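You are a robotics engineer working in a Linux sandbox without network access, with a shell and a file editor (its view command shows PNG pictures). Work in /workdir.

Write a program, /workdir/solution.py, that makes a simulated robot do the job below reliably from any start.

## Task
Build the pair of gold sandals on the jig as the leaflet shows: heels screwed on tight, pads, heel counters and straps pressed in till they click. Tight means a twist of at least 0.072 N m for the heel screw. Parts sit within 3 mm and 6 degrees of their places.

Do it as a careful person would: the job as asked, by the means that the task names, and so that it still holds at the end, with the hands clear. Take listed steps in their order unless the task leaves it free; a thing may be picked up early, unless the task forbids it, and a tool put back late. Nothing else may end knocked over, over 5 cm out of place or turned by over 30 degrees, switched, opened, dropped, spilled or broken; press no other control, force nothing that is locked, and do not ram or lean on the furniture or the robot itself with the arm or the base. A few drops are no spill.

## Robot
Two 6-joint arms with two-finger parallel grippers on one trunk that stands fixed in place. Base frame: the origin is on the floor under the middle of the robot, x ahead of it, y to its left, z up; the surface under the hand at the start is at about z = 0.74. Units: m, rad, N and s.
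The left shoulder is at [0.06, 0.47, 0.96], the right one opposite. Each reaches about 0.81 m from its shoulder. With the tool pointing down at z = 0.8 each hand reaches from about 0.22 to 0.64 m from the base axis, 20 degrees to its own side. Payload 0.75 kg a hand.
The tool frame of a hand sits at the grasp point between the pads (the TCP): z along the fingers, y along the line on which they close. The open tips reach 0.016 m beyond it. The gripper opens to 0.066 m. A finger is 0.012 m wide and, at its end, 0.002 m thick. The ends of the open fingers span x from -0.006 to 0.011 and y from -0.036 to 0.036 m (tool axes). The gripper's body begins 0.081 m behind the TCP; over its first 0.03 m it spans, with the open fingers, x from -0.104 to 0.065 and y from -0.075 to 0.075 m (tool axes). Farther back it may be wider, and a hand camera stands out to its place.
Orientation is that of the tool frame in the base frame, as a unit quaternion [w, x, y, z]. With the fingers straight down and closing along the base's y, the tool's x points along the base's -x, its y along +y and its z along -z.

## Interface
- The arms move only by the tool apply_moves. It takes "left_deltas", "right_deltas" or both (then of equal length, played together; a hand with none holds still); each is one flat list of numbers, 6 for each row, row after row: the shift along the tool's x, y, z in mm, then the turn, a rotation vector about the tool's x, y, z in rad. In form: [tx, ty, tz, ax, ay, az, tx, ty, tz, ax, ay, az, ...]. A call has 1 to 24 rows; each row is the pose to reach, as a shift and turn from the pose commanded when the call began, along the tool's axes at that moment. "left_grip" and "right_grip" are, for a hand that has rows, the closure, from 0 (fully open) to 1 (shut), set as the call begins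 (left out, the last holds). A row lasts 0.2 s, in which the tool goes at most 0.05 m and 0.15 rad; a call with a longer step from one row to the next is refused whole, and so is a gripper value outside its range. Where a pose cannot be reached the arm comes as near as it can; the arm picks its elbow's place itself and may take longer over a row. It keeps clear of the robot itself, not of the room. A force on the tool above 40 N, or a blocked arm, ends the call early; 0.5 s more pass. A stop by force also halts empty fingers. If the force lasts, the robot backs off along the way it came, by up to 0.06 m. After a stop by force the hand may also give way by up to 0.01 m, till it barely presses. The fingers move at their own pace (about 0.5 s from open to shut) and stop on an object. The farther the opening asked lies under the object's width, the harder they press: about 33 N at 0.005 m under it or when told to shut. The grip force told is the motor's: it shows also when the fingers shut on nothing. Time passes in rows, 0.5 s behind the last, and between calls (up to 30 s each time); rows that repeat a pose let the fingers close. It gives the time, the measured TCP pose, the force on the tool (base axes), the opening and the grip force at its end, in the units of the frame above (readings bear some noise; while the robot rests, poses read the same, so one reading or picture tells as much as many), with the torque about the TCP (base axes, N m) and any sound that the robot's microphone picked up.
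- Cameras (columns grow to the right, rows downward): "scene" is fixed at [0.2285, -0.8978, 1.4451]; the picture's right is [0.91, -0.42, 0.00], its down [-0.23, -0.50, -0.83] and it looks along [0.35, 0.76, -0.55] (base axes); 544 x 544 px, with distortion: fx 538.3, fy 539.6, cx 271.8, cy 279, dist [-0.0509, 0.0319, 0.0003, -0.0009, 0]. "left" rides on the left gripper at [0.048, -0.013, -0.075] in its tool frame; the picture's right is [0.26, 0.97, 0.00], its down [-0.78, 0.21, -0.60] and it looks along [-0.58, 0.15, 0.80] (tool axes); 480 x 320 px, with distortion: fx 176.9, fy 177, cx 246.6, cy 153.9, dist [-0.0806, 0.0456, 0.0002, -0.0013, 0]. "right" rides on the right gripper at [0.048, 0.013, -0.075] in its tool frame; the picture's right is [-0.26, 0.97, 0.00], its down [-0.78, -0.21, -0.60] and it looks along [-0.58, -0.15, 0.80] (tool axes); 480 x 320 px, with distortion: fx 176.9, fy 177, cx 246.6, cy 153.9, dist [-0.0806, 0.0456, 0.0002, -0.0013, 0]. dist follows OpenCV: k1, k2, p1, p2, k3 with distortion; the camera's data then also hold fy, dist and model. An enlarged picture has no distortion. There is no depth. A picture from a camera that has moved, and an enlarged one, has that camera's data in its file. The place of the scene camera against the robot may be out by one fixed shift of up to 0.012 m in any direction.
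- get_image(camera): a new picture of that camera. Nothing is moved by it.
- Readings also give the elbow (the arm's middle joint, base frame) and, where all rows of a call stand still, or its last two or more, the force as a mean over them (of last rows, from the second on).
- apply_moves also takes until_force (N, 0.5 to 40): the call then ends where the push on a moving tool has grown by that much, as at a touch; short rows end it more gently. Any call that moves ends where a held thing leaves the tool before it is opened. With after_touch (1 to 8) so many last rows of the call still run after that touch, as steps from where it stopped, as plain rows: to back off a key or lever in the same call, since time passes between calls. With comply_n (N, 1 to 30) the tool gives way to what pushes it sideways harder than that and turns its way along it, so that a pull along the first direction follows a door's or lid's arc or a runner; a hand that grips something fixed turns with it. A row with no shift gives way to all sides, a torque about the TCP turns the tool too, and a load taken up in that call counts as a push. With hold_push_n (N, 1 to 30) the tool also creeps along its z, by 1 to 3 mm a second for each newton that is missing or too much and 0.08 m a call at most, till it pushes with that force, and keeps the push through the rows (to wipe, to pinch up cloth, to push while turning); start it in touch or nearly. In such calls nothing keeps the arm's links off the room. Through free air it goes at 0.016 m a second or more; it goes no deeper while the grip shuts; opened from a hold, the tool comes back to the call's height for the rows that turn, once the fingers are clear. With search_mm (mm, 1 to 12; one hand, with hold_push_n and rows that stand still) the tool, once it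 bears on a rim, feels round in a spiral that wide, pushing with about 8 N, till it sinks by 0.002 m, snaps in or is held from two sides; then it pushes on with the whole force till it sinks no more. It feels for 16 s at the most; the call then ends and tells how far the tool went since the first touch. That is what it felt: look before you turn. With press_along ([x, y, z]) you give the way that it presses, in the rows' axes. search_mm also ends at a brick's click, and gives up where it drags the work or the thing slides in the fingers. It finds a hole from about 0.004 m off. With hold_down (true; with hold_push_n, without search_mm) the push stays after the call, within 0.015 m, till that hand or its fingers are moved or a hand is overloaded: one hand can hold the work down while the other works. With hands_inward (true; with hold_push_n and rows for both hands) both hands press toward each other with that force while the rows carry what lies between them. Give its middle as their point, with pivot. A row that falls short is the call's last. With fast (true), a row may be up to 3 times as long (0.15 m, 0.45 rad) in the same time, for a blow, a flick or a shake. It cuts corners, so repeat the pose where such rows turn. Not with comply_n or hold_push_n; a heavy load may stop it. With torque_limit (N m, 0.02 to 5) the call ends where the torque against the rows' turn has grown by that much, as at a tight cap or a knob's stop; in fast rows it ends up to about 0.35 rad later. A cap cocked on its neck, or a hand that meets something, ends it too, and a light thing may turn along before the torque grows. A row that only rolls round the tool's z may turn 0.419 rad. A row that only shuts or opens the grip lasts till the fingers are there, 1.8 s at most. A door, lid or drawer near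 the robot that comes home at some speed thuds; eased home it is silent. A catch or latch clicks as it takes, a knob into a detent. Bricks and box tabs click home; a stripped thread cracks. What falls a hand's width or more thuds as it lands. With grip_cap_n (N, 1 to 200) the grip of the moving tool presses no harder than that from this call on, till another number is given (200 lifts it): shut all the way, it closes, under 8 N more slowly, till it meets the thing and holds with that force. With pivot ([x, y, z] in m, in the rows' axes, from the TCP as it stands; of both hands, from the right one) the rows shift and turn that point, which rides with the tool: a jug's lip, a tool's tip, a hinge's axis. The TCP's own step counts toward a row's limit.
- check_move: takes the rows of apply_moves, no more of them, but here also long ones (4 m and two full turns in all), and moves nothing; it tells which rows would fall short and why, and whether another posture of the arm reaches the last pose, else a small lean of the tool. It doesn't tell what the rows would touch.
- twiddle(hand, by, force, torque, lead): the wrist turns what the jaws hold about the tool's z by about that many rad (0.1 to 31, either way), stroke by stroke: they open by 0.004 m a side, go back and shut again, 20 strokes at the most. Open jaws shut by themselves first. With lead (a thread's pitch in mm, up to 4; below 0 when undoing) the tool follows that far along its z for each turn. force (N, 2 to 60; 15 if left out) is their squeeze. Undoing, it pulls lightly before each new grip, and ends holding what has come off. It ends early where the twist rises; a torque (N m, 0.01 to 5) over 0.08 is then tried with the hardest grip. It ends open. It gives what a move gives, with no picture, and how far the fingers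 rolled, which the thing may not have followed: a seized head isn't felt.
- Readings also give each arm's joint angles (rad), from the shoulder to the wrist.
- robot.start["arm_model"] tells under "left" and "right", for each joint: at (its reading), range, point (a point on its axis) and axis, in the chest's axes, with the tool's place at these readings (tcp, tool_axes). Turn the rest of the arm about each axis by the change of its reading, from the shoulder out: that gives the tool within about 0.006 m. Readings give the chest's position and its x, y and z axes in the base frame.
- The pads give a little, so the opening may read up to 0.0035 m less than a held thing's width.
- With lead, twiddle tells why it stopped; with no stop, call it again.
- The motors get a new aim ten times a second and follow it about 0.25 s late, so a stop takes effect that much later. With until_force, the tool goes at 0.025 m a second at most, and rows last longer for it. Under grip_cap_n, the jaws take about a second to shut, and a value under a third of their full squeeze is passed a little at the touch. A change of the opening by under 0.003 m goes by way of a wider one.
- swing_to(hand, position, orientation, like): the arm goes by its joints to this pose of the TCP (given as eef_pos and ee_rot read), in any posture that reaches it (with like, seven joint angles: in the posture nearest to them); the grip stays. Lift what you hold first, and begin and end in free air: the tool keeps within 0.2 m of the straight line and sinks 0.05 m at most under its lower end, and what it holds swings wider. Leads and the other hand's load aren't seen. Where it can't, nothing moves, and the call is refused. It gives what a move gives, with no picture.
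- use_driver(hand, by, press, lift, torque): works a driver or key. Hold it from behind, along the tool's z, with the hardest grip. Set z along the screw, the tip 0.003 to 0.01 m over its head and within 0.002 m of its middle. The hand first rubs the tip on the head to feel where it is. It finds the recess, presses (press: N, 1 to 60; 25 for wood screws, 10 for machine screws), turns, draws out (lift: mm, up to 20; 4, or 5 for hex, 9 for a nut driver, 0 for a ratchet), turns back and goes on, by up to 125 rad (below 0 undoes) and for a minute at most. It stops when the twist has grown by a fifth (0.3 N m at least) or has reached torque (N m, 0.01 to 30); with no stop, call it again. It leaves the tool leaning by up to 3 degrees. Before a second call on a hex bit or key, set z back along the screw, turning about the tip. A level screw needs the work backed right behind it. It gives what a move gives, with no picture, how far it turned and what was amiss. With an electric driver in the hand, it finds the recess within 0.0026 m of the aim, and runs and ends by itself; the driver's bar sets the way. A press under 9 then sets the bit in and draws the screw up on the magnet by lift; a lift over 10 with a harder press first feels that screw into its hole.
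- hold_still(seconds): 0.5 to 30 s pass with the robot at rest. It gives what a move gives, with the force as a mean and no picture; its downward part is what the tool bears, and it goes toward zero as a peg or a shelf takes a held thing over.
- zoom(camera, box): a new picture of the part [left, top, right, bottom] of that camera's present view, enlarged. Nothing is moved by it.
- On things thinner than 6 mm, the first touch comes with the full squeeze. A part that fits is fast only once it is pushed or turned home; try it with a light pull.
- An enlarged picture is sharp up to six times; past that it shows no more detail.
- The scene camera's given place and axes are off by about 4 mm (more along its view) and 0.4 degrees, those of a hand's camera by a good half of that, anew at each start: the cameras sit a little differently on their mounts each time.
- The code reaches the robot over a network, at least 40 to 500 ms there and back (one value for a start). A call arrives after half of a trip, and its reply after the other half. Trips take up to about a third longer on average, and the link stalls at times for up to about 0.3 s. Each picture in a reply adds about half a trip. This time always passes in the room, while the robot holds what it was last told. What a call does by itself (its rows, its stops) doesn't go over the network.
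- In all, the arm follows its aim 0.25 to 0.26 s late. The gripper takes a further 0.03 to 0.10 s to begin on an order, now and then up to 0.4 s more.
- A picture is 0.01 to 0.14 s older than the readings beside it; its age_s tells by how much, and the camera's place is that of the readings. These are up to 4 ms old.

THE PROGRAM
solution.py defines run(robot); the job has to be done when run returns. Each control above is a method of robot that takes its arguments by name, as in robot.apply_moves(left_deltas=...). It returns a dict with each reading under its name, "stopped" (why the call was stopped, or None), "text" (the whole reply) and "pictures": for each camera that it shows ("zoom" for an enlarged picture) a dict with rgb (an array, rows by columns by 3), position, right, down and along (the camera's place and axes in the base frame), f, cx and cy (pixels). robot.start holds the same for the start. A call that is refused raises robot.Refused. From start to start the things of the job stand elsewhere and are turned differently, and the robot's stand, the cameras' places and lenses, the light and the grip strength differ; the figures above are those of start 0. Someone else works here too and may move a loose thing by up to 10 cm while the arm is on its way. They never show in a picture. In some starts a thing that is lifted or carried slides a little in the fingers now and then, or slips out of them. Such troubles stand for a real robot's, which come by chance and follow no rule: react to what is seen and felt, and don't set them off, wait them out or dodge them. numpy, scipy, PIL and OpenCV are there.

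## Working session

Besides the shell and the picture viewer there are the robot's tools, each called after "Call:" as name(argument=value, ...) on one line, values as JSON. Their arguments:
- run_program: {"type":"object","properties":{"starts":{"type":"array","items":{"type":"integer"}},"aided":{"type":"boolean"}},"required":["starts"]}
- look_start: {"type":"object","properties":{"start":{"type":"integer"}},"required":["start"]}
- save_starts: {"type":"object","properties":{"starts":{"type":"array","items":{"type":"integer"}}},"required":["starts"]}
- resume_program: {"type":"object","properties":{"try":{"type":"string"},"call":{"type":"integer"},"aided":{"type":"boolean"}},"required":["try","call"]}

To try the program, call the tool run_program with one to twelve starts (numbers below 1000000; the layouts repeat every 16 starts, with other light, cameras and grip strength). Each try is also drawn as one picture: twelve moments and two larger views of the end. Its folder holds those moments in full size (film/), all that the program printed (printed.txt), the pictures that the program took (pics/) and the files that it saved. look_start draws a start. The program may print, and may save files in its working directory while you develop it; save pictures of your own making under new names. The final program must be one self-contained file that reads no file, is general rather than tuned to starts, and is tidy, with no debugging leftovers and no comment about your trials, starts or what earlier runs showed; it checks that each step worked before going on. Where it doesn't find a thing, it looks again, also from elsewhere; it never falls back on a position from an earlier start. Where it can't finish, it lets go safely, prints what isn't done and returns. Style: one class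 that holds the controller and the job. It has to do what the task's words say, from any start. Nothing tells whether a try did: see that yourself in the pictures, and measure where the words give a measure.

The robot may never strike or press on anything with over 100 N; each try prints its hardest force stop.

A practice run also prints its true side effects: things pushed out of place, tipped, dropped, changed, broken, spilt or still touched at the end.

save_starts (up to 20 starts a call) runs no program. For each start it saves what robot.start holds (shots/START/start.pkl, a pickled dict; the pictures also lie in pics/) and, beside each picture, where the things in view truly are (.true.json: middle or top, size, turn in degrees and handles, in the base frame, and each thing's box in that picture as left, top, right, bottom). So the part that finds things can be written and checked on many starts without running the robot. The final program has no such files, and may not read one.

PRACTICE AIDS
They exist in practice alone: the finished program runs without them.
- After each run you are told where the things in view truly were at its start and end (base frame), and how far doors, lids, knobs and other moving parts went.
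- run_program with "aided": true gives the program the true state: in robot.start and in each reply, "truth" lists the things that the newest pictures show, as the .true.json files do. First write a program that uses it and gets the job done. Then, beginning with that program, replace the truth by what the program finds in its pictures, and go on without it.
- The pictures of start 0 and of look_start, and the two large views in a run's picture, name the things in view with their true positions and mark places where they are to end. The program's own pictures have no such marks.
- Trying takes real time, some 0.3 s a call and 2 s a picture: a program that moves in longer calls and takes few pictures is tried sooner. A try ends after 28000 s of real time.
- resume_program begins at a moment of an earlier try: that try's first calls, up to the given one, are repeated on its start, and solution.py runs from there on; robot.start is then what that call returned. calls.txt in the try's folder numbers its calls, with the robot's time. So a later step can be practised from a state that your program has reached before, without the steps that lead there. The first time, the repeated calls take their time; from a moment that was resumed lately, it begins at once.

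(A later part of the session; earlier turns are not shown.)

```bash
cd /workdir; cat src/g_find.py; cat exp/go.py
```

```text
from d_vision import *  # DEV
from f_plan import *  # DEV


# ---------------------------------------------------------------- finding loose parts

PLAIN = (TABLE, MAT, JIG, CREAM)
# The share of a part's outline that has to be found where it is expected, and where it is not.
SEEN, RECOGNISED = 0.55, 0.67


def ramp(value, low, high):
    return np.clip((value - low) / (high - low), 0, 1)


def surprise(view, bodies):
    """Maps of a picture: how unlike the known things it looks, where it is gold or pink,
    how far off the known things are and where they are plain bench."""
    pixels = pixel_grid(view, 4) - 0.5
    depth, paint, _ = (v.reshape(pixels.shape[:2]) for v in cast(*sight(view, pixels), bodies + view.blinds))

    def enlarged(image):
        return cv2.resize(image, tuple(view.size), interpolation=cv2.INTER_NEAREST)

    tone = tones(cv2.GaussianBlur(view.rgb, (0, 0), 0.7)) - view.white.astype(np.float32)
    small = cv2.resize(tone, paint.shape[::-1], interpolation=cv2.INTER_AREA)
    least = np.full(tone.shape[:2], 99, np.float32)
    for kind in np.unique(paint):
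        here = paint == kind
        if kind in PLAIN:
            plain = (here & (misfit(small, kind) < 9)).astype(np.float32)[..., None]
            sums = cv2.GaussianBlur(np.dstack([small * plain, plain]), (0, 0), 5)
            usual = (sums[..., :3] + 0.01 * COLOURS[kind, :3]) / (sums[..., 3:] + 0.01)
            light, warmth, redness = cv2.split(tone - enlarged(usual))
            wrong = np.maximum(light / 0.07, -light / 0.11) ** 2 + (warmth / 0.05) ** 2 + (redness / 0.04) ** 2
        else:
            wrong = misfit(tone, kind) * 0.7
        np.minimum(least, wrong, out=least, where=enlarged(cv2.dilate(here.astype(np.uint8), None)) > 0)
    light, warmth, redness = cv2.split(tone)
    odd, lit = np.sqrt(least), ramp(light, -1.9, -1.5)
    warm, cream = (enlarged(cv2.dilate(mask.astype(np.float32), None))
                   for mask in ((COLOURS[paint, 1] > 0.2) & (paint != CREAM), paint == CREAM))
    insole = cream * (1 - warm) * ramp(odd, 3.5, 2)
    return Record(odd=odd, tone=tone, warm=warm,
                  gold=ramp(warmth, 0.12, 0.25) * ramp(redness, 0.16, 0.06) * lit * (1 - insole),
                  pink=ramp(redness, 0.1, 0.22) * ramp(redness - 0.7 * warmth, 0, 0.08) * lit,
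                  depth=enlarged(cv2.erode(np.minimum(depth, 9).astype(np.float32), None)),
                  plain=enlarged(cv2.erode(np.isin(paint, PLAIN).astype(np.float32), None)))


def ground(points):
    """The height of the table, board or jig under points."""
    x, y = points[..., 0] / MM, points[..., 1] / MM
    return MM * np.where((abs(x - 15) < 135) & (abs(y) < 108), JIG_TOP, MAT_TOP * ((abs(x) < 170) & (abs(y) < 420)))


def support(points, bodies):
    """The height at which things that fall from these points meet the bench or one of the bodies."""
    rays = unit(level(points[..., :2].reshape(-1, 2), 0.03) - 9 * EZ)
    return np.maximum(ground(points), (9 + cast(9 * EZ, rays, bodies)[0] * rays[:, 2]).reshape(points.shape[:-1]))


def sunk(part):
    """How deep a part would lie in the bench."""
    points = apply(world(part), part.shape.points)
    return np.max(np.min([ground(points + 3 * MM * heading(angle)) for angle in around(4)], 0) - points[:, 2])


def poll(views, bodies, low, high):
    """Let pictures vote on points just over the bench: is something gold, pink or unknown there?"""
    grid = np.stack(np.meshgrid(*(np.arange(a, b, 2.5 * MM) for a, b in zip(low, high)),
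                                np.array([3.5, 10, 17, 26]) * MM, indexing="ij"), -1)
    grid[..., 2] += support(grid[:, :, :1], [body for body in bodies if CREAM in body.shape.paint])
    points = grid.reshape(-1, 3)
    sums = np.zeros((len(points), 4), np.float32)
    for view in views:
        pixels, depth = project(view, points)
        some = np.flatnonzero(framed(view, pixels) & (depth > 0.05))
        if len(some):
            seen = surprise(view, bodies)
            distance = np.linalg.norm(points[some] - world(view.camera)[:3, 3], axis=1)
            odd = cv2.GaussianBlur(ramp(seen.odd, 0.7, 3), (0, 0), 1.5)
            odd, gold, pink, behind, plain, warm = (lookup(image, pixels[some]) for image in (
                odd, seen.gold, seen.pink, seen.depth, seen.plain, seen.warm))
            weight = (behind > distance - 6 * MM) * np.clip(view.f * MM / distance, 0, 1) ** 2
            coloured = np.maximum(gold, pink)
            for_colour, for_odd = weight * (1 - 0.8 * warm * gold), weight * (plain + (1 - plain) * 0.3)
            sums[some] += np.c_[for_colour, for_colour * coloured, for_odd, for_odd * odd]
    sums = np.moveaxis(sums.reshape(grid.shape[:3] + (4,)), -1, 0)
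    return Record(grid=grid, coloured=sums[1] / (sums[0] + 0.4), odd=sums[3] / (sums[2] + 0.4))


def peaks(score, least, spacing):
    """The places of a map's highest values, best first."""
    found = np.argwhere((score > least) & (score >= ndimage.maximum_filter(score, 2 * spacing + 1)))
    return [tuple(place) for place in found[np.argsort(-score[tuple(found.T)])]]


def lumps(votes, bodies):
    """Where gold or pink things other than these seem to lie, the surest first."""
    full = ramp(votes.coloured, 0.55, 0.75)
    for body in bodies:
        points = apply(inv(world(body)), votes.grid[full > 0])
        if body.shape.tree is None:
            boxes = body.shape.boxes[:, None]
            outside = np.maximum(boxes[..., 0, :] - points, points - boxes[..., 1, :]).max(2).min(0) - 3 * MM
        elif CREAM in body.shape.paint:
            outside = body.shape.tree.query(points)[0] - 5 * MM
        else:
            outside = (level(points, 1) @ ConvexHull(body.shape.points).equations.T).max(1) - 7 * MM
        full[full > 0] *= outside > 0
    sums = ndimage.gaussian_filter(np.einsum("ijk,ijkl->ijl", full, np.insert(votes.grid, 3, 1, -1)), (7, 7, 0))
    return [sums[place][:3] / sums[place][3] for place in peaks(sums[..., 3], 0.06, 8)]


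def specks(votes, radius):
    """Where small things, round and of no colour, seem to lie, the surest first."""
    cells = np.hypot(*np.mgrid[-12:13, -12:13]) * 2.5 * MM
    ring = (abs(cells - radius - 8 * MM) < 1.5 * MM).astype(np.uint8)
    odd = votes.odd * (1 - ramp(votes.coloured, 0.5, 0.8))
    score = np.zeros(odd.shape[:2])
    for layer, weight in ((odd[..., :3].mean(2), 1), (odd[..., 0], 0.7)):
        rim = 0.5 * cv2.dilate(layer, ring) + 0.5 * cv2.filter2D(layer, -1, ring / ring.sum())
        score = np.maximum(score, weight * (cv2.GaussianBlur(layer, (0, 0), radius / (7 * MM)) - rim))
    return [votes.grid[place][1] for place in peaks(score, 0.1, 5)]


def likely_poses(views, maps, kind, point, count):
    """Poses of a part near a point that keep it inside its patch in every picture, best first."""
    shape = kind.shape
    spots, face = scatter(shape, 1500)
    kinds, which, numbers = np.unique(shape.paint[face], return_inverse=True, return_counts=True)
    keep = np.arange(1500) * 0.618034 % 1 < (1.6 / np.sqrt(numbers))[which]
    spots, face = spots[keep] - shape.middle, face[keep]
    fields = []
    for view, seen in zip(views, maps):
        distance = np.linalg.norm(point - world(view.camera)[:3, 3])
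        hidden = seen.depth < distance - shape.radius / 2
        if GOLD in kinds:
            maybe = np.maximum(seen.gold, seen.pink) > 0.5
            sure, maybe = maybe & (seen.warm * seen.gold < 0.5), maybe | (seen.odd > 3) & (seen.tone[..., 0] > 0)
        else:
            sure = cv2.medianBlur(seen.odd, 5) > 2.2
            maybe = sure | (seen.plain < 0.5)
        both = []
        for patch, core in ((maybe, sure), (seen.pink > 0.5, seen.pink > 0.5)):
            field = sum(share * cv2.distanceTransform((~mask).astype(np.uint8), cv2.DIST_L2, 3).clip(0, 300)
                        for share, mask in ((1, patch | hidden), (0.15, core)))
            field = cv2.GaussianBlur(field, (0, 0), 1.5) * float(distance / view.f)
            both.append(np.dstack([field, *np.gradient(field)[::-1]]))
        fields.append(both)
    turns = rot(RANDOM.normal(0, 1, 3)) @ attitudes(len(kind.turns))
    middles = point + RANDOM.normal(0, shape.radius / 7, (len(turns), 3))
    pink = shape.paint[face] == PINK
    for round_ in range(18):
        arms = spots @ turns.transpose(0, 2, 1)
        normal, right, cost = np.diag([1] * 3 + [shape.radius ** 2 / 3] * 3) * 1.0, 0, 0
        for view, field in zip(views, fields):
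            pixels, depth = project(view, middles[:, None] + arms)
            values = np.where(pink[:, None], lookup(field[1], pixels), lookup(field[0], pixels))
            pull = (values[..., 1:] * (view.f / depth)[..., None]) @ world(view.camera)[:3, :2].T
            rows = np.concatenate([pull, np.cross(arms, pull)], -1)
            normal = normal + rows.transpose(0, 2, 1) @ rows
            right = right - rows.transpose(0, 2, 1) @ values[..., :1]
            cost = cost + values[..., 0].mean(1) / len(views)
        step = 1.4 * np.linalg.solve(normal, right)[..., 0]
        turns, middles = Rotation.from_rotvec(step[:, 3:]).as_matrix() @ turns, middles + step[:, :3]
        if round_ == 5:
            best = np.argsort(cost)[:160]
            turns, middles = turns[best], middles[best]
    points = middles[:, None] + spots @ turns.transpose(0, 2, 1)
    normals = shape.normals[face] @ turns.transpose(0, 2, 1)
    for view, seen in zip(views, maps):
        shown = np.sum(unit(world(view.camera)[:3, 3] - points) * normals, -1) > 0.2
        wrong = np.minimum(misfit(lookup(seen.tone, project(view, points)[0]), shape.paint[face]), 12)
        cost = cost + 0.1 * MM * np.sum(wrong * shown, 1) / (shown.sum(1) + 1e-9) / len(views)
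    rest = (points[..., 2] - ground(points)).min(1)
    cost = cost + 0.1 * np.maximum(np.abs(rest - 5 * MM) - 7 * MM, 0) * (point[2] < 0.05)
    return distinct(kind, middles, turns, cost, count)


def distinct(kind, middles, turns, cost, count):
    """The cheapest poses of a part that are turned unlike each other."""
    found = []
    for k in np.argsort(cost):
        if all(np.einsum("kij,ij->k", (other @ kind.turns)[:, :3, :3], turns[k]).max() < 2.85 for other in found):
            found.append(pose(middles[k] - turns[k] @ kind.shape.middle, turns[k]))
        if len(found) == count:
            break
    return found


def strange_edges(view, bodies):
    """For each of eight directions, how far each pixel is from such an edge that no known thing has."""
    rises = [cv2.Sobel(view.smooth, cv2.CV_32F, *order) for order in ((1, 0), (0, 1))]
    edges = cv2.Canny(*(rise.astype(np.int16) for rise in rises), 14, 30, L2gradient=True)
    direction = np.angle(np.sum((rises[1] - 1j * rises[0]) ** 2, 2)) / 2
    known = np.vstack([np.c_[trace.pixels, trace.normals]
                       for trace in (outline(view, body, bodies, 3) for body in bodies)] + [(-99, -99, 1, 0)])
    rows, columns = np.nonzero(edges)
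    gap, nearest = cKDTree(known[:, :2]).query(np.c_[columns, rows])
    across = np.cos(direction[rows, columns] - np.arctan2(known[nearest, 3], known[nearest, 2]))
    edges[rows, columns] = (gap > 5) | (np.abs(across) > 0.3)
    return np.array([cv2.distanceTransform(1 - edges * (np.abs(np.sin(direction - angle / 2)) < 0.35), cv2.DIST_L2, 3)
                     for angle in around(8)])


def edge_poses(views, bodies, kind, point, count):
    """Poses of a part near a point that lay its outline on edges in every picture, best first."""
    shape, fields = kind.shape, [strange_edges(view, bodies) for view in views]
    a, b = shape.points[shape.ends.T] - shape.middle
    bend = np.linalg.norm(np.diff(shape.normals[shape.pair], axis=1), axis=(1, 2))
    chance = np.where(shape.sharp, 1, np.sqrt(bend / 2) + 1e-6)
    total = np.cumsum(chance * np.linalg.norm(b - a, axis=1))
    edge = np.searchsorted(total, (np.arange(150) + 0.5) / 150 * total[-1])
    spots = a[edge] + (b - a)[edge] * RANDOM.random((150, 1))
    normals = shape.normals[shape.pair[edge].T]

    def cost_of(middles, turns, blur):
        found = shown = 0
        for view, field in zip(views, fields):
            camera = inv(world(view.camera))
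            axes, origins = (camera[:3, :3] @ turns).astype(np.float32), apply(camera, middles).astype(np.float32)
            front = [-np.einsum("ki,kij->kj", origins, axes) @ side.T > np.sum(side * spots, 1) for side in normals]
            weight = ((front[0] != front[1]) | front[0] & shape.sharp[edge]) / chance[edge]
            seen, runs = (np.tensordot(axes, v.astype(np.float32), (2, 1)) for v in (spots, (b - a)[edge]))
            seen = (seen[:, :2] + origins[:, :2, None]) / (seen[:, 2:] + origins[:, 2:, None])
            runs = runs[:, :2] - seen * runs[:, 2:]
            direction = (np.arctan2(runs[:, 1], runs[:, 0]) * (8 / math.pi) + 8.5).astype(int) % 8
            u, v = (np.clip(seen[:, k] * view.f + view.centre[k], 0, view.size[k] - 1).astype(int) for k in (0, 1))
            reach = blur * view.f / origins[:, 2:]
            found = found + np.sum(weight * np.maximum(1 - field[direction, v, u] / reach, 0), 1)
            shown = shown + weight.sum(1)
        return -found / (shown + 10)

    turns = Rotation.random(6000, RANDOM).as_matrix()
    middles = point + RANDOM.normal(0, 4 * MM + shape.radius / 9, (len(turns), 3))
    for stir in np.geomspace(0.2, 0.04, 9):
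        cost = np.concatenate([cost_of(middles[k:k + 1000], turns[k:k + 1000], 0.7 * stir * shape.radius + MM)
                               for k in range(0, len(turns), 1000)])
        found = distinct(kind, middles, turns, cost, count)
        best = np.repeat(np.argsort(cost)[:200], 10)
        steps = RANDOM.normal(0, stir, (len(best), 6)) * (np.arange(len(best)) % 10 > 0)[:, None]
        turns = Rotation.from_rotvec(steps[:, 3:]).as_matrix() @ turns[best]
        middles = middles[best] + 0.4 * shape.radius * steps[:, :3]
    return found


def trial(views, maps, bodies, kind, frame, reaches=(14, 7, 4), turn=20):
    """A part of this kind fitted to the pictures from a first guess; its share tells how well.

    A fit counts for less where it is hidden, lies inside other things or explains nothing new.
    """
    part = node(frame, shape=kind.shape, kind=kind)
    cameras = [loose(view.camera, spread(0.3, 0.06)) for view in views]
    result = fit(views, [part], bodies + [part], [loose(part, spread(5, turn))] + cameras, reaches)
    for camera in cameras:
        camera.frame.local = camera.about
    whole = sum(len(outline(view, part, [part], 4).points) for view in views)
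    visible = sum(len(trace.points) for trace in result.traces) / max(whole, 1)
    points = apply(part.local, scatter(kind.shape, 100)[0])
    inside = np.mean(room(level(points, 0)[:, None], bodies, 0.0) < -MM)
    new = np.mean([ramp(lookup(seen.odd, project(view, points)[0]), 1.5, 3) for view, seen in zip(views, maps)])
    part.share = (result.found[0] / (result.shown[0] + 8) * (0.78 + 0.42 * new)
                  * ramp(visible, 0, 0.4) * ramp(inside, 0.7, 0.15))
    return part


def recognise(views, bodies, kinds, point, guesses=()):
    """The part, of one of these kinds, that fits best what the pictures show at a point.

    Guesses are pairs of a kind and a pose that are worth a try.
    """
    def best(parts):
        return max(parts, key=lambda part: part.share)

    maps = [surprise(view, bodies) for view in views]
    fitted = functools.partial(trial, views, maps, bodies)
    part = best([fitted(kind, frame) for kind in kinds for frame in likely_poses(views, maps, kind, point, 6)]
                + [fitted(*guess, turn=5) for guess in guesses])
    if part.share < RECOGNISED:
        part = best([part] + [fitted(kind, frame) for kind in kinds
                              for frame in edge_poses(views, bodies, kind, point, 5)])
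    kind, frame = part.kind, part.local
    if kind.name == "heel":
        part = best(fitted(kind, frame @ pose(turn=EZ * angle), (6,)) for angle in around(30))
    if kind.name == "screw" and frame[2, 2] > 0.9:
        return fitted(kind, pose(frame[:3, 3]), turn=0.3)
    return best([part, fitted(kind, part.local, (10, 7, 7, 4))])


def head_patch(view, screw):
    """The top of a screw's head in a picture, as if seen from above, with ten pixels to a mm."""
    points = np.insert(np.mgrid[-45:46, -45:46].T * 0.1, 2, 4, -1) * MM + world(screw)[:3, 3]
    return np.log(lookup(view.smooth, project(view, points)[0]).mean(-1) + 5)


def unturned(before, after):
    """Whether the cross stands alike in two patches of a screw's head."""
    radius, after = np.hypot(*np.mgrid[-37:38, -37:38]), after[8:-8, 8:-8]
    match = cv2.matchTemplate(before, after, cv2.TM_CCOEFF_NORMED, mask=(radius < 37).astype(np.uint8))
    row, column = np.unravel_index(match.argmax(), match.shape)
    recess = (radius < 26).astype(np.float32)
    crosses = [cv2.GaussianBlur(patch, (0, 0), 1.5)
               - cv2.GaussianBlur(patch * recess, (0, 0), 6) / (cv2.GaussianBlur(recess, (0, 0), 6) + 1e-6)
               for patch in (before[row:row + 75, column:column + 75], after)]
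    print("      alike %.2f" % np.corrcoef([cross[radius < 24] for cross in crosses])[0, 1])  # DEV
    return bool(np.corrcoef([cross[radius < 24] for cross in crosses])[0, 1] > 0.7)


def find_leaflet(views, bodies):
    """The leaflet's pose: the leaning sheet on which the print in all pictures coincides."""
    across, up = np.meshgrid(np.arange(-0.34, 0.34, 0.006), np.arange(0.02, 0.28, 0.012), indexing="ij")
    sheet = np.stack([0 * up, across, up], -1)
    prints = []
    for view in views:
        pixels, depth = project(view, np.array([0.26, 0, 0.08]))
        if depth > 0 and framed(view, pixels, -100):
            seen = surprise(view, bodies)
            light = np.maximum(seen.tone[..., 0], -0.8)
            fine = cv2.GaussianBlur(light, (0, 0), 1.2) - cv2.GaussianBlur(light, (0, 0), 4)
            fine = np.tanh(fine / 0.03) * cv2.erode((seen.depth > 0.15).astype(np.float32), np.ones((15, 15)))
            prints.append((view, np.pad(fine[1:-1, 1:-1], 1)))
    best = (0, None)
    for x, angle in itertools.product(np.arange(0.18, 0.3, 0.005), np.arange(-20, 21, 2) * DEG):
        frame = pose((x, 0, 0), rot(EZ * angle) @ rot(EY * LEAFLET_LEAN))
        values = np.array([lookup(image, project(view, apply(frame, sheet))[0]) for view, image in prints])
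        agreement = (values.sum(0) ** 2 - np.sum(values ** 2, 0)).mean(-1) if prints else across[:, 0] * 0
        sums = ndimage.gaussian_filter1d(ndimage.uniform_filter1d(agreement, 68, mode="constant"), 2)
        if sums.max() > best[0]:
            best = (sums.max(), frame @ pose(EY * across[sums.argmax(), 0]))
    return best[1]
# full job with logging to log.txt, checkpoints (ck_N.pkl, N = call number) and overlays (v/N_*.jpg). args: [ck=path] [upto=step] [most=mishaps]
from lab import *
import traceback
np.set_printoptions(precision=1)
ARGS=[]
SC=np.repeat([1e3,1/DEG],3)
class Stop(Exception): pass
class G(Lab):
    def say(s,*a): print('#%d t%.0f'%(s.robot.n,s.robot.last['clock']),*a,flush=True)
    def pic(s,tag,views,targets):
        os.makedirs('v',exist_ok=True); cv2.imwrite('v/%d_%s.jpg'%(s.robot.n,tag.replace(' ','')),np.hstack([cv2.resize(draw(v,targets,s.bodies(),spacing=5),(480,320)) for v in views]))
    def measure(s,views,part,*a,**k):
        old=world(part); r=super().measure(views,part,*a,**k); s.say('   meas',sys._getframe(1).f_code.co_name,len(views),'%.2f'%r,offset(world(part),old)*SC); s.pic(part.kind.name,views,[part]+list(a[1] if len(a)>1 else [])); return r
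    def inspect(s,*a,**k): s.lastviews=super().inspect(*a,**k); return s.lastviews
    def examine(s,point,kinds):
        p=super().examine(point,kinds); s.say(' examine',(point*1e3).round(),p and (p.kind.name,(world(p)[:3,3]*1e3).round(),'up %.2f'%world(p)[2,2]))
        if s.lastviews: s.pic('ex',s.lastviews,[p] if p else [])
        s.lastviews=None; return p
    def plan(s,part,goal):
        c,run=super().plan(part,goal); s.say('  plan',part.kind.name,'%.1f'%c,'>'.join('%s%.0f/t%.0f'%(a.hand[0],g.width[0]*1e3,np.arccos(np.clip(-g.tool[0,2,2],-1,1))/DEG) for a,g,f in run)); return c,run
    def pinch_part(s,a,p,g):
        try: super().pinch_part(a,p,g)
        finally: s.say('  pinch',a.hand,p.kind.name,'gap %.1f of %.1f'%(a.gap*1e3,g.width[0]*1e3),s.robot.last[a.hand+'_finger_force'],s.miss(a,world(p)@g.tool[0],TIP)[:3]*1e3)
    def nudge(s,a,step,pt):
        super().nudge(a,step,pt); m=-s.miss(a,s.cg,pt)*1e3; s.cl.append('(%.1f %.1f %.1f|%.0f)'%(*m[:3],s.robot.last[a.hand+'_contact_force'][2]))
    def creep(s,a,goal,*k):
        s.cg,s.cl=goal,[]
        try: return super().creep(a,goal,*k)
        finally: s.say('  creep',len(s.cl),''.join(s.cl[-9:]))
    def push(s,a,F,pt):
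        T=tool_at(a,a.joints); super().push(a,F,pt)
        if F>1: s.say('   push',F,-s.miss(a,T,TIP)[:3]*1e3,s.robot.last[a.hand+'_contact_force'])
    def gauge(s,arms,part,step,side,*k):
        seat=super().gauge(arms,part,step,side,*k)
        if k: s.say('  sits',step,side,offset(world(part),seat)*SC,part.fast,s.near(part.kind.name,part))
        return seat
    def advance(s):
        step,sides=s.undone()[0]; s.lastviews=None
        s.say('STEP',step,sides); s.save(str(s.robot.n))
        if step==s.opt().get('upto'): raise Stop
        if step=='pad' and G.inject.pop('again',0): return s.tighten('right')
        super().advance()
    def press(s,step,side):
        if step=='pad' and G.inject.pop('redo',0): s.say('REDO'); return s.centre_screw(side)
        super().press(step,side)
    def approach(s,a,before,goal,gap=None):
        k=a.held is not None and a.held.kind.name.split()[-1]
        if k in G.inject and sys._getframe(1).f_code.co_name=='insert':
            f=G.inject.pop(k); path=s.route(a,joints_for(a,before))
            if path is not None:
                s.follow(a,path[:max(int(len(path)*f),1)],.025); s.say('INJECT',k,middle_of(a.held)*1e3); s.grip(a,WIDEST); s.grip(a,0)
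        super().approach(a,before,goal,gap)
    def steady(s,a,side):
        if not G.inject.get('nosteady'): super().steady(a,side); s.say('  steady',a.task)
    def look_over(s,side):
        p=s.shoes[side]['sole']; super().look_over(side); s.say('  over',side,offset(world(p),s.seat('sole',side))*SC,p.fast,s.near(p.kind.name,p))
    def snap(s,*a):
        if time.time()-G.t0>float(s.opt().get('real',4400)): s.say('TIMEOUT'); raise Stop
        return super().snap(*a)
    inject={}; t0=time.time()
    def near(s,name,part): return min(s.tr(name)+[([999]*3,0,0)],key=lambda t:np.linalg.norm(t[0]-middle_of(part)*1e3))
    def opt(s): return dict(a.split('=') for a in ARGS)
    def mishap(s):
        s.say('MISHAP',[f.name for f in traceback.extract_tb(sys.exc_info()[2])][1:]); G.bad.append('#%d %s'%(s.robot.n,str(sys.exc_info()[1])[:60])); s.lastviews=None; s.save(str(s.robot.n))
        if len(G.bad)>=int(s.opt().get('most',12)): raise Stop
    bad=[]
def run(robot):
    out=sys.stdout; sys.stdout=open('log.txt','w',1); s=G(robot); s.B=truths(int(os.getcwd().split('start')[-1].split('_')[0]))[0]; t=time.time()
    G.inject=eval(open('/workdir/exp/inject.txt').read()).get(int(os.getcwd().split('start')[-1].split('_')[0]),{})
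    if 'ck' in s.opt():
        e=s.load('/workdir/runs/'+s.opt()['ck']); s.start_up=lambda:0
    try: s.run()
    except Stop: pass
    except Exception: traceback.print_exc(file=sys.stdout); print(traceback.format_exc()[-400:],file=out)
    finally: sys.stdout=out; print('left',s.undone()[:1],'|'.join(G.bad)[:500],'cpu %.0f real %.0f'%(time.process_time(),time.time()-t)); pickle.dump(s.robot.log,open('log.pkl','wb'))
```

```bash
cd /workdir; cat exp/inject.txt
```

```text
{96:dict(sole=.55,redo=1),98:dict(sole=.75,redo=1),86:dict(again=1,redo=1),90:dict(again=1,redo=1),93:dict(redo=1,sole=.3),94:dict(redo=1),89:dict(redo=1)}
```

```bash
cd /workdir/exp; cat yw.py ev.py; python yw.py 063 | cut -c1-220; python ev.py 063 | cut -c1-200
```

```text
import glob,re,pickle,os,sys
for R in sorted(sum((glob.glob('/workdir/runs/%s_*'%p) for p in sys.argv[1:]),[])):
    try: L=pickle.load(open(R+'/log.pkl','rb'))
    except Exception: continue
    rolls={k:h for k,kind,a,rep in L if kind=='apply_moves' for h in ('left','right') if (d:=a.get(h+'_deltas')) and d[5]>.2 and not any(d[:5])}
    ys=[];n=0;o=[]
    for l in open(R+'/log.txt'):
        m=re.match(r'#(\d+) ',l)
        if m: n=int(m[1])
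        m=re.match(r'\s+([\d.]+) (\S+) ([\d.]+) \(.*\((\S+), (\d+)\)',l)
        if m: ys.append('%.0f'%(float(m[4])+90))
        if 'STEP' in l and ys: o.append(rolls[max(k for k in rolls if k<n)][0].upper()+' '+','.join(ys[0:9:2]+ys[-1:])); ys=[]
    print(R[-11:],' | '.join(o))
import glob,re,sys
for R in sorted(glob.glob('/workdir/runs/'+sys.argv[1]+'*')):
    o=[];on=False
    for l in open(R+'/log.txt'):
        if m:=re.search(r'sits screw (\w+) \[(.*?)\]',l):
            v=m[2].split()
            if float(v[2])<-3: o.append('%s[%s %s]'%(m[1][0],v[0],v[1]))
        if m:=re.search(r"STEP (\w+) \['(\w+)'",l):
            on=m[1]=='pad'
            if on: o.append('|'+m[2][0])
        if on and 'heard' in l: o+=['S' if w=='snap' else 'P' for w in re.findall('snap|pop',l)]
        elif 'pop' in l: o.append('(P)')
        if on and 'REDO' in l: o.append(' REDO ')
        if on and 'pinch' in l: o.append('^')
        if on and l.startswith('Mishap') and 'clicked' not in l: o.append(' <%s> '%l[12:34].strip())
    print(R[-2:],''.join(o))
063_start84 R -1,2,2,1,2,2 | R 1,1,1,1,1,1
063_start85 R 1,1,3,2,2,2 | R 0,1,2,1,4,4 | R 5,4,4
063_start86 R 1,1,-1,-1,-1,-2 | L 0,0,1,1,1,1 | R -1,-2,-2
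063_start89 R 0,-1,-2,-1,0,-1 | R 2,0,0,0,0,0
063_start90 R 0,-3,-2,0,2,2 | R 2,2 | R 0,0,2,-1,-1,-1 | R 2,2,2
063_start91 R 1,1,1,1,3,2 | R -1,-1,0,0,2,1
063_start93 R -1,2,-1,-2,-1,-1 | L 0,1,1,1,1,1
063_start94 R 1,2,1,1,2,2 | L 0,1,0,1,2,2 | R 2,2,2,2
063_start95 R 0,0,0,1,1,1 | R -1,0,-1,1,1,1
063_start96 R 0,1,0,-1,1,1 | R 0,-1,1,1,1,1 | R 2,1,1,1
063_start98 R -3,-2,2,1,2,2 | R 2,1,1,0,1,1 | R 2,2,2
063_start99 R 2,1,1,0,1,1 | R 1,1,2,2,1,2 | R 2,2,2
84 l[0. -0.6]r[-0.4 -0.8]|l^S|r^S
85 r[0.1 -0.9]l[0. -1.]|l^SP|lSP|lSP|lSP|lSP|lS^Pl[-0.1 -1.3]|l^S|r^PS|lSP
86 r[0.4 0.2]l[0. -0.7]|lr[0.4 0.1]|l^S|r^S
89 r[0.3 -0.2]l[0.3 -0.6]|l^S|r^S
90 r[0.3 -0.9]l[0.5 0.4]|lr[0.3 -1.]|l^^^S|r^SP|r REDO S^P
91 l[0.5 -1.3]r[0.6 -1.3]|l^SP|lS|r^SP|rS
93 r[0.4 -0.3]l[0.4 -0.9]|l^SP|l REDO ^S <ped in row 18 (left ha> |l^ <pad is not where it wa> ^
94 r[0.5 -1.]l[0. -0.8]|l^S|r^SP|r REDO ^r[0.5 -1.3]|r^^ <pad does not go in> |r^^SP
95 l[0.5 -0.9]r[0.5 -1.]|l^S|r^S
96 r[0.3 -0.4]l[0.2 -0.9]|l^S|r^SP|r REDO ^r[0.6 -1.2]|r^S
98 r[0.4 -1.1]l[0.4 -1.1]|l^S|r^SP|r REDO ^r[0.5 -1.3]|r^ <pad is not where it wa> ^|r^^ <pad does not go in> |r^ <pad does not go in> |r^
99 r[0.3 -1.3]l[0.5 -1.4]|l^SP|lSP|lS|r^SP|rSP|rSP|rSP|rSP|r^r[0.4 -1.3]|r^^
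```

```bash
cd /workdir; sed -n 1,193p src/c_models.py | sed -n 20,135p; cat exp/tl.py; diff tmp/src_060/m_handle.py src/m_handle.py
```

```text
def board_shape():
    pieces = [slab(rounded(0, 0, 339.4, 839.2, 0, 1), 0, MAT_TOP, BROWN, MAT)]
    holders = [(-30, 375, 18, 67, -30, 24.5)]
    for side in (1, -1):
        holders += [(120, side * 285, 18, 67, 120, 24.5), (40, side * 285, 18, 79, 40, 30.5),
                    (-49, side * 285, 46, 59, -35, 20.5)]
        pieces.append(slab(rounded(-76, side * 180, 28.5, 27.5, 2, 3), MAT_TOP, 54, BROWN, WOOD))
        pieces.append(slab(circle(-125, side * 285, 9.8), MAT_TOP, 17, BROWN, WOOD))
    for x, y, length, width, hole_x, hole_y in holders:
        pieces.append(slab(rounded(x, y, length, width, 3.4), MAT_TOP, 16.85, BROWN, WOOD))
        pieces += [hole(hole_x, y + side * hole_y, 16.9, 2.85) for side in (1, -1)]
    return mesh(*pieces)


def jig_shape():
    rings = [level(rounded(15, 0, 270 - 2 * inset, 216 - 2 * inset, 2.5 - inset, 3), z)
             for inset, z in ((0, MAT_TOP), (0, 15), (0.6, 16.4), (2, JIG_TOP))]
    pieces = [loft(rings, JIG, crease=80)]
    spokes = circle(0, 0, 1, 32)
    square = spokes / np.abs(spokes).max(1)[:, None] * 26.8
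    pocket = np.minimum(spokes * 18.65, (16.1, np.inf))
    for side in (1, -1):
        middle = (SOCKET_X, side * SOCKET_Y)
        rings = [level(square + middle, JIG_TOP), level(square + middle, SOCKET_TOP),
                 level(pocket + middle, SOCKET_TOP), level(pocket + middle, JIG_TOP)]
        pieces.append(loft(rings, [ANY, WHITE, ANY], (None, None)))
        pieces += [turned(70, side * y, [(3.3, JIG_TOP), (3.3, 21.6), (2.6, 23.4), (1.3, 24.5)],
                          WHITE, 12, 80) for y in (14.2, 95.8)]
    return mesh(*pieces)


def sole_profile():
    """The sole's inner edge, outer edge and underside along its length, from the screw hole."""
    length = np.array([0, 1, 4, 10, 20, 35, 50, 65, 80, 95, 110, 125, 140, 155, 170, 185, 200, 215,
                       228, 236, 239.3, 240])
    inner = [-1.2, -6.3, -14.1, -20, -24.8, -26.8, -26.35, -25.2, -20.3, -18.25, -23.2, -31.1, -35.75,
             -37, -35.7, -34.15, -30.8, -26.1, -23.3, -17.8, -14, -12]
    outer = [1.2, 6.3, 14.1, 20, 24.8, 26.8, 26.35, 26.6, 28.3, 30.3, 31.9, 33.9, 35.7, 37, 35.7,
             34.15, 30.8, 22.4, 10, -0.9, -7.4, -9.1]
    edges = CubicSpline(np.arccos(1 - length / 120), np.c_[inner, outer])
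    under = PchipInterpolator(np.array([0, 50, 60, 75, 90, 105, 120, 135, 150, 240]) - 29,
                              [45, 45, 44.4, 38, 27.2, 15.3, 5.4, 0.3, 0, 0])
    return lambda x: edges(np.arccos(1 - (x + 29) / 120)), under


def sole_shape(side):
    edges, under = sole_profile()
    x = np.r_[0.15, 1.2, 3.3, 6.5, 11, 17, 24, 32, np.arange(42, 213, 8.5), 220, 227, 232, 236, 238.5,
              239.8] - 29
    rim = np.r_[np.c_[x, edges(x)[:, 0]], np.c_[x, edges(x)[:, 1]][::-1]]
    inward = unit(unit(np.roll(rim, -1, 0) - rim) + unit(rim - np.roll(rim, 1, 0))) @ [[0, 1], [-1, 0]]
    welt = np.interp(rim[:, 0] + 29, [0, 10, 30, 200, 230, 240], [0.2, 2.8, 3.7, 5.4, 0.5, 0.1])
    rings = []
    for inset, z in ((0.8, 0), (0, 6.6), (welt[:, None], 8)):
        ring = rim + inward * inset
        rings.append(level(ring * (1, side), under(ring[:, 0]) + z))
    holes = {(x, sign * y) for x, y in SOLE_HOLES.values() for sign in (1, -1)}
    return mesh(loft(rings, GOLD, (GOLD, CREAM), 85),
                *(hole(x, y, float(under(x)) + 8, 2.56) for x, y in sorted(holes)))


def heel_shape():
    angle = np.linspace(0.558, 2 * math.pi - 0.558, 30)
    spokes = np.c_[np.cos(angle), np.sin(angle)]
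    profile = ((18, 0), (18, 4.1), (17.75, 11), (18.4, 18), (20.35, 25), (21.85, 32), (22.95, 39),
               (24, HEEL_TOP))
    body = loft([level(spokes * r, z) for r, z in profile], [WOOD] + [GOLD] * 6, (TAN, TAN), 50)
    dowel = turned(14, 0, [(2.45, HEEL_TOP), (2.45, 48.4), (1.45, 50)], STEEL, 12, 70)
    return mesh(body, dowel, hole(0, 0, HEEL_TOP, 2.6))


def screw_shape():
    profile = [(1.7, -15), (2.4, -14), (2.4, 0), (4.5, 0), (4.5, 2.8), (3.6, 4)]
    return mesh(turned(0, 0, profile, STEEL, 16, 70))


def pad_shape():
    return mesh(turned(0, 0, [(14.5, 0), (14.5, 5.4)], WHITE, 32))


def pegs(x, y):
    profile = [(1.45, -6.4), (2.38, -4.8), (2.38, 0), (3.83, 0), (3.83, 4.55)]
    return [turned(x, side * y, profile, BRASS, 12, 60) for side in (1, -1)]


def mirrored(values, knots=None):
    """An even spline over -1..1 through values given from the middle outwards."""
    knots = np.linspace(0, 1, len(values)) if knots is None else np.array(knots)
    return CubicSpline(np.r_[-knots[:0:-1], knots], np.r_[values[:0:-1], values])


def counter_wall(along, up):
    """A point on the counter's outside: along runs -1..1 round the heel, up runs 0..1."""
    top = mirrored([42, 40, 35, 29.4, 24.5, 16.3], [0, 0.25, 0.5, 0.7, 0.85, 1])(along)
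    radius = mirrored([27.4, 26.1, 25.25, 27], [0, 0.4, 0.75, 1])(along) + 6 * up * (1 - up) + 0.7 * up
    angle = math.pi + along * 117.4 * DEG
    return np.stack([radius * np.cos(angle), radius * np.sin(angle), top * up], -1)


def counter_shape():
    outside = counter_wall(np.linspace(-1, 1, 25)[:, None], np.linspace(0, 1, 5))
    inside = outside - 3.05 * unit(outside * (1, 1, 0))
    wall = loft(np.hstack([outside, inside[:, ::-1]]), [[GOLD] * 5 + [TAN] * 4 + [GOLD]], (GOLD, GOLD))
    return mesh(wall, *pegs(*SOLE_HOLES["counter"]))


ARCHES = {"wide": ([40.56, 41.06, 40.98, 39.42, 37.0, 34.94, 34.09], [11.06, 10.35, 8.3, 6.62]),
          "bow": ([24.7, 25.3, 26.65, 28.0, 28.7, 28.5, 28.0], [7.0, 6.77, 5.59, 4.14])}


def arch(kind, along):
    """Points on a strap's outside from foot (-1) to foot (1), their normals, and its half width."""
    radii, widths = (mirrored(values) for values in ARCHES[kind])
    angle = along * math.pi / 2
    spoke = np.outer(np.sin(angle), EY) + np.outer(np.cos(angle), EZ)
    radius, slope = radii(along)[:, None], radii(along, 1)[:, None] * 2 / math.pi
from re_ import *
import re
r=None; out=[]
for R in sorted(glob.glob('/workdir/runs/'+sys.argv[1]+'*')):
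    R=os.path.basename(R)
    try:
        if r is None: r=Re(R)
        else: r.open(R)
    except Exception as e: continue
    rec={};side=None;zs=[];tr=np.nan;n=0;st=''
    for l in open('/workdir/runs/%s/log.txt'%R):
        m=re.match(r'#(\d+) ',l)
        if m: n=int(m[1])
        m=re.match(r'\s+([\d.]+) (\S+) ([\d.]+) \(.*\((\S+), (\d+)\)',l)
        if m: tr=float(m[4])+90
        m=re.match(r'\s+lean (\d+)',l)
        if m: lean=m[1]; n0=n; st=''; zs=[1]
        if 'steady steadying' in l: st='S'
        m=re.search(r'sits screw (\w+) \[(.*?)\]',l)
        if m and zs:
            r.at(n0); zs=[]
            for k,kind,a,rep in pickle.load(open(r.R+'/log.pkl','rb')):
                if n0<k<n and kind=='apply_moves':
                    for h in HANDS:
                        d=a.get(h+'_deltas')
                        if d and d[-1]!=0 and abs(d[5])>.2 and d[5]>0 and not any(d[:5]):
                            A=r.arms[h]; zs.append(tool_at(A,read_joints(h,rep))[:2,2]/DEG); hand=h
            if len(zs)>6: rec[m[1]]=[R[-2:],m[1][0],hand[0].upper()+lean+st,np.mean(zs[:9],0),np.array(m[2].split(),float)[:3],tr,None]
            zs=[]
        m=re.search(r"STEP (\w+) \['(\w+)'",l)
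        if m: side=m[2] if m[1]=='pad' else (side if m[1]=='counter' else None)
        if side in rec and 'snap' in l: rec[side][-1]=rec[side][-1] or 0
        if side in rec and 'pop' in l: rec[side][-1]=(rec[side][-1] or 0)+1
    out+=rec.values()
for o in sorted(out,key=lambda o:o[4][1]): print('%s %s %-4s tilt %5.1f %5.1f  off %4.1f %4.1f yaw %3.0f %s'%(*o[:3],*o[3],*o[4][:2],o[5],'-' if o[6] is None else '.'+'P'*o[6]))
X=np.array([np.r_[o[3],o[4][:2]] for o in out]); print(np.corrcoef(X.T).round(2).tolist())
241c241,242
<             self.nudge(arm, np.r_[0.012 * EZ, 0, 0, 0], TIP)
---
>             # The shoulder alone lifts the tips without dragging them.
>             self.send(arm, [arm.aim - (0, 0.09, 0, 0, 0, 0)])
270c271
<             cost[k] += 100 * max(0.05 - clear, 0) + overdrawn(clear - 0.025, 0)
---
>             cost[k] += 100 * max(0.05 - clear, 0) + overdrawn(clear - 0.026, MM)
320c321
<         """Turn a screw on, near its end only by an eighth of a turn. Gives how far the fingers turned."""
---
>         """Turn a screw with one grip of its head. Gives how far the fingers turned."""
322c323,330
<         if self.take_head(arm, axes, side):
---
>         start, length, seating = next_stroke(arm.hand, screw)
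>         self.roll(arm, start)
>         # For seating, the tips bear on the toe's side of the head, if the arm reaches that far.
>         leant = self.on_screw(arm, rot(EY * (axes[0, 2] + 1.5 * DEG)) @ axes, side, OVER_HEAD)
>         seating = seating and joints_for(arm, leant)[2] > 0.55
>         if seating:
>             self.glide(arm, leant, 0.004)
>         if self.take_head(arm, leant[:3, :3] if seating else axes, side):
326,327c334,335
<                 self.roll(arm, np.clip(RUN_DOWN + 2 - screw.turned, SHORT_STROKE, LONG_STROKE))
<             by = rolled(arm) - start
---
>                 self.roll(arm, start + length)
>             by, screw.fast = rolled(arm) - start, False
334c342
<         self.roll(arm, STROKE_START - rolled(arm))
---
>         self.roll(arm, LOOKING_ROLL)
347c355
<         self.roll(arm, STROKE_START - rolled(arm))
---
>         self.roll(arm, LOOKING_ROLL)
371c379,386
<         screw.local, screw.fast = pose(SEAT_TOP * MM * EZ), True
---
>         screw.local, screw.fast, screw.turned = pose(SEAT_TOP * MM * EZ), True, RUN_DOWN + 1.6
> 
>     def centre_screw(self, side):
>         """A pad won't stay on a screw that is off the middle of its hole: take it off and seat the screw anew."""
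>         pad = self.shoes[side].pop("pad")
>         pad.missed.clear()
>         self.put_down(self.fetch(pad, self.seat("pad", side)))
>         self.tighten(side)
425a441,442
>         elif begun and step == "pad" and len(self.shoes[begun[0]][step].missed) > 3:
>             self.centre_screw(begun[0])
```

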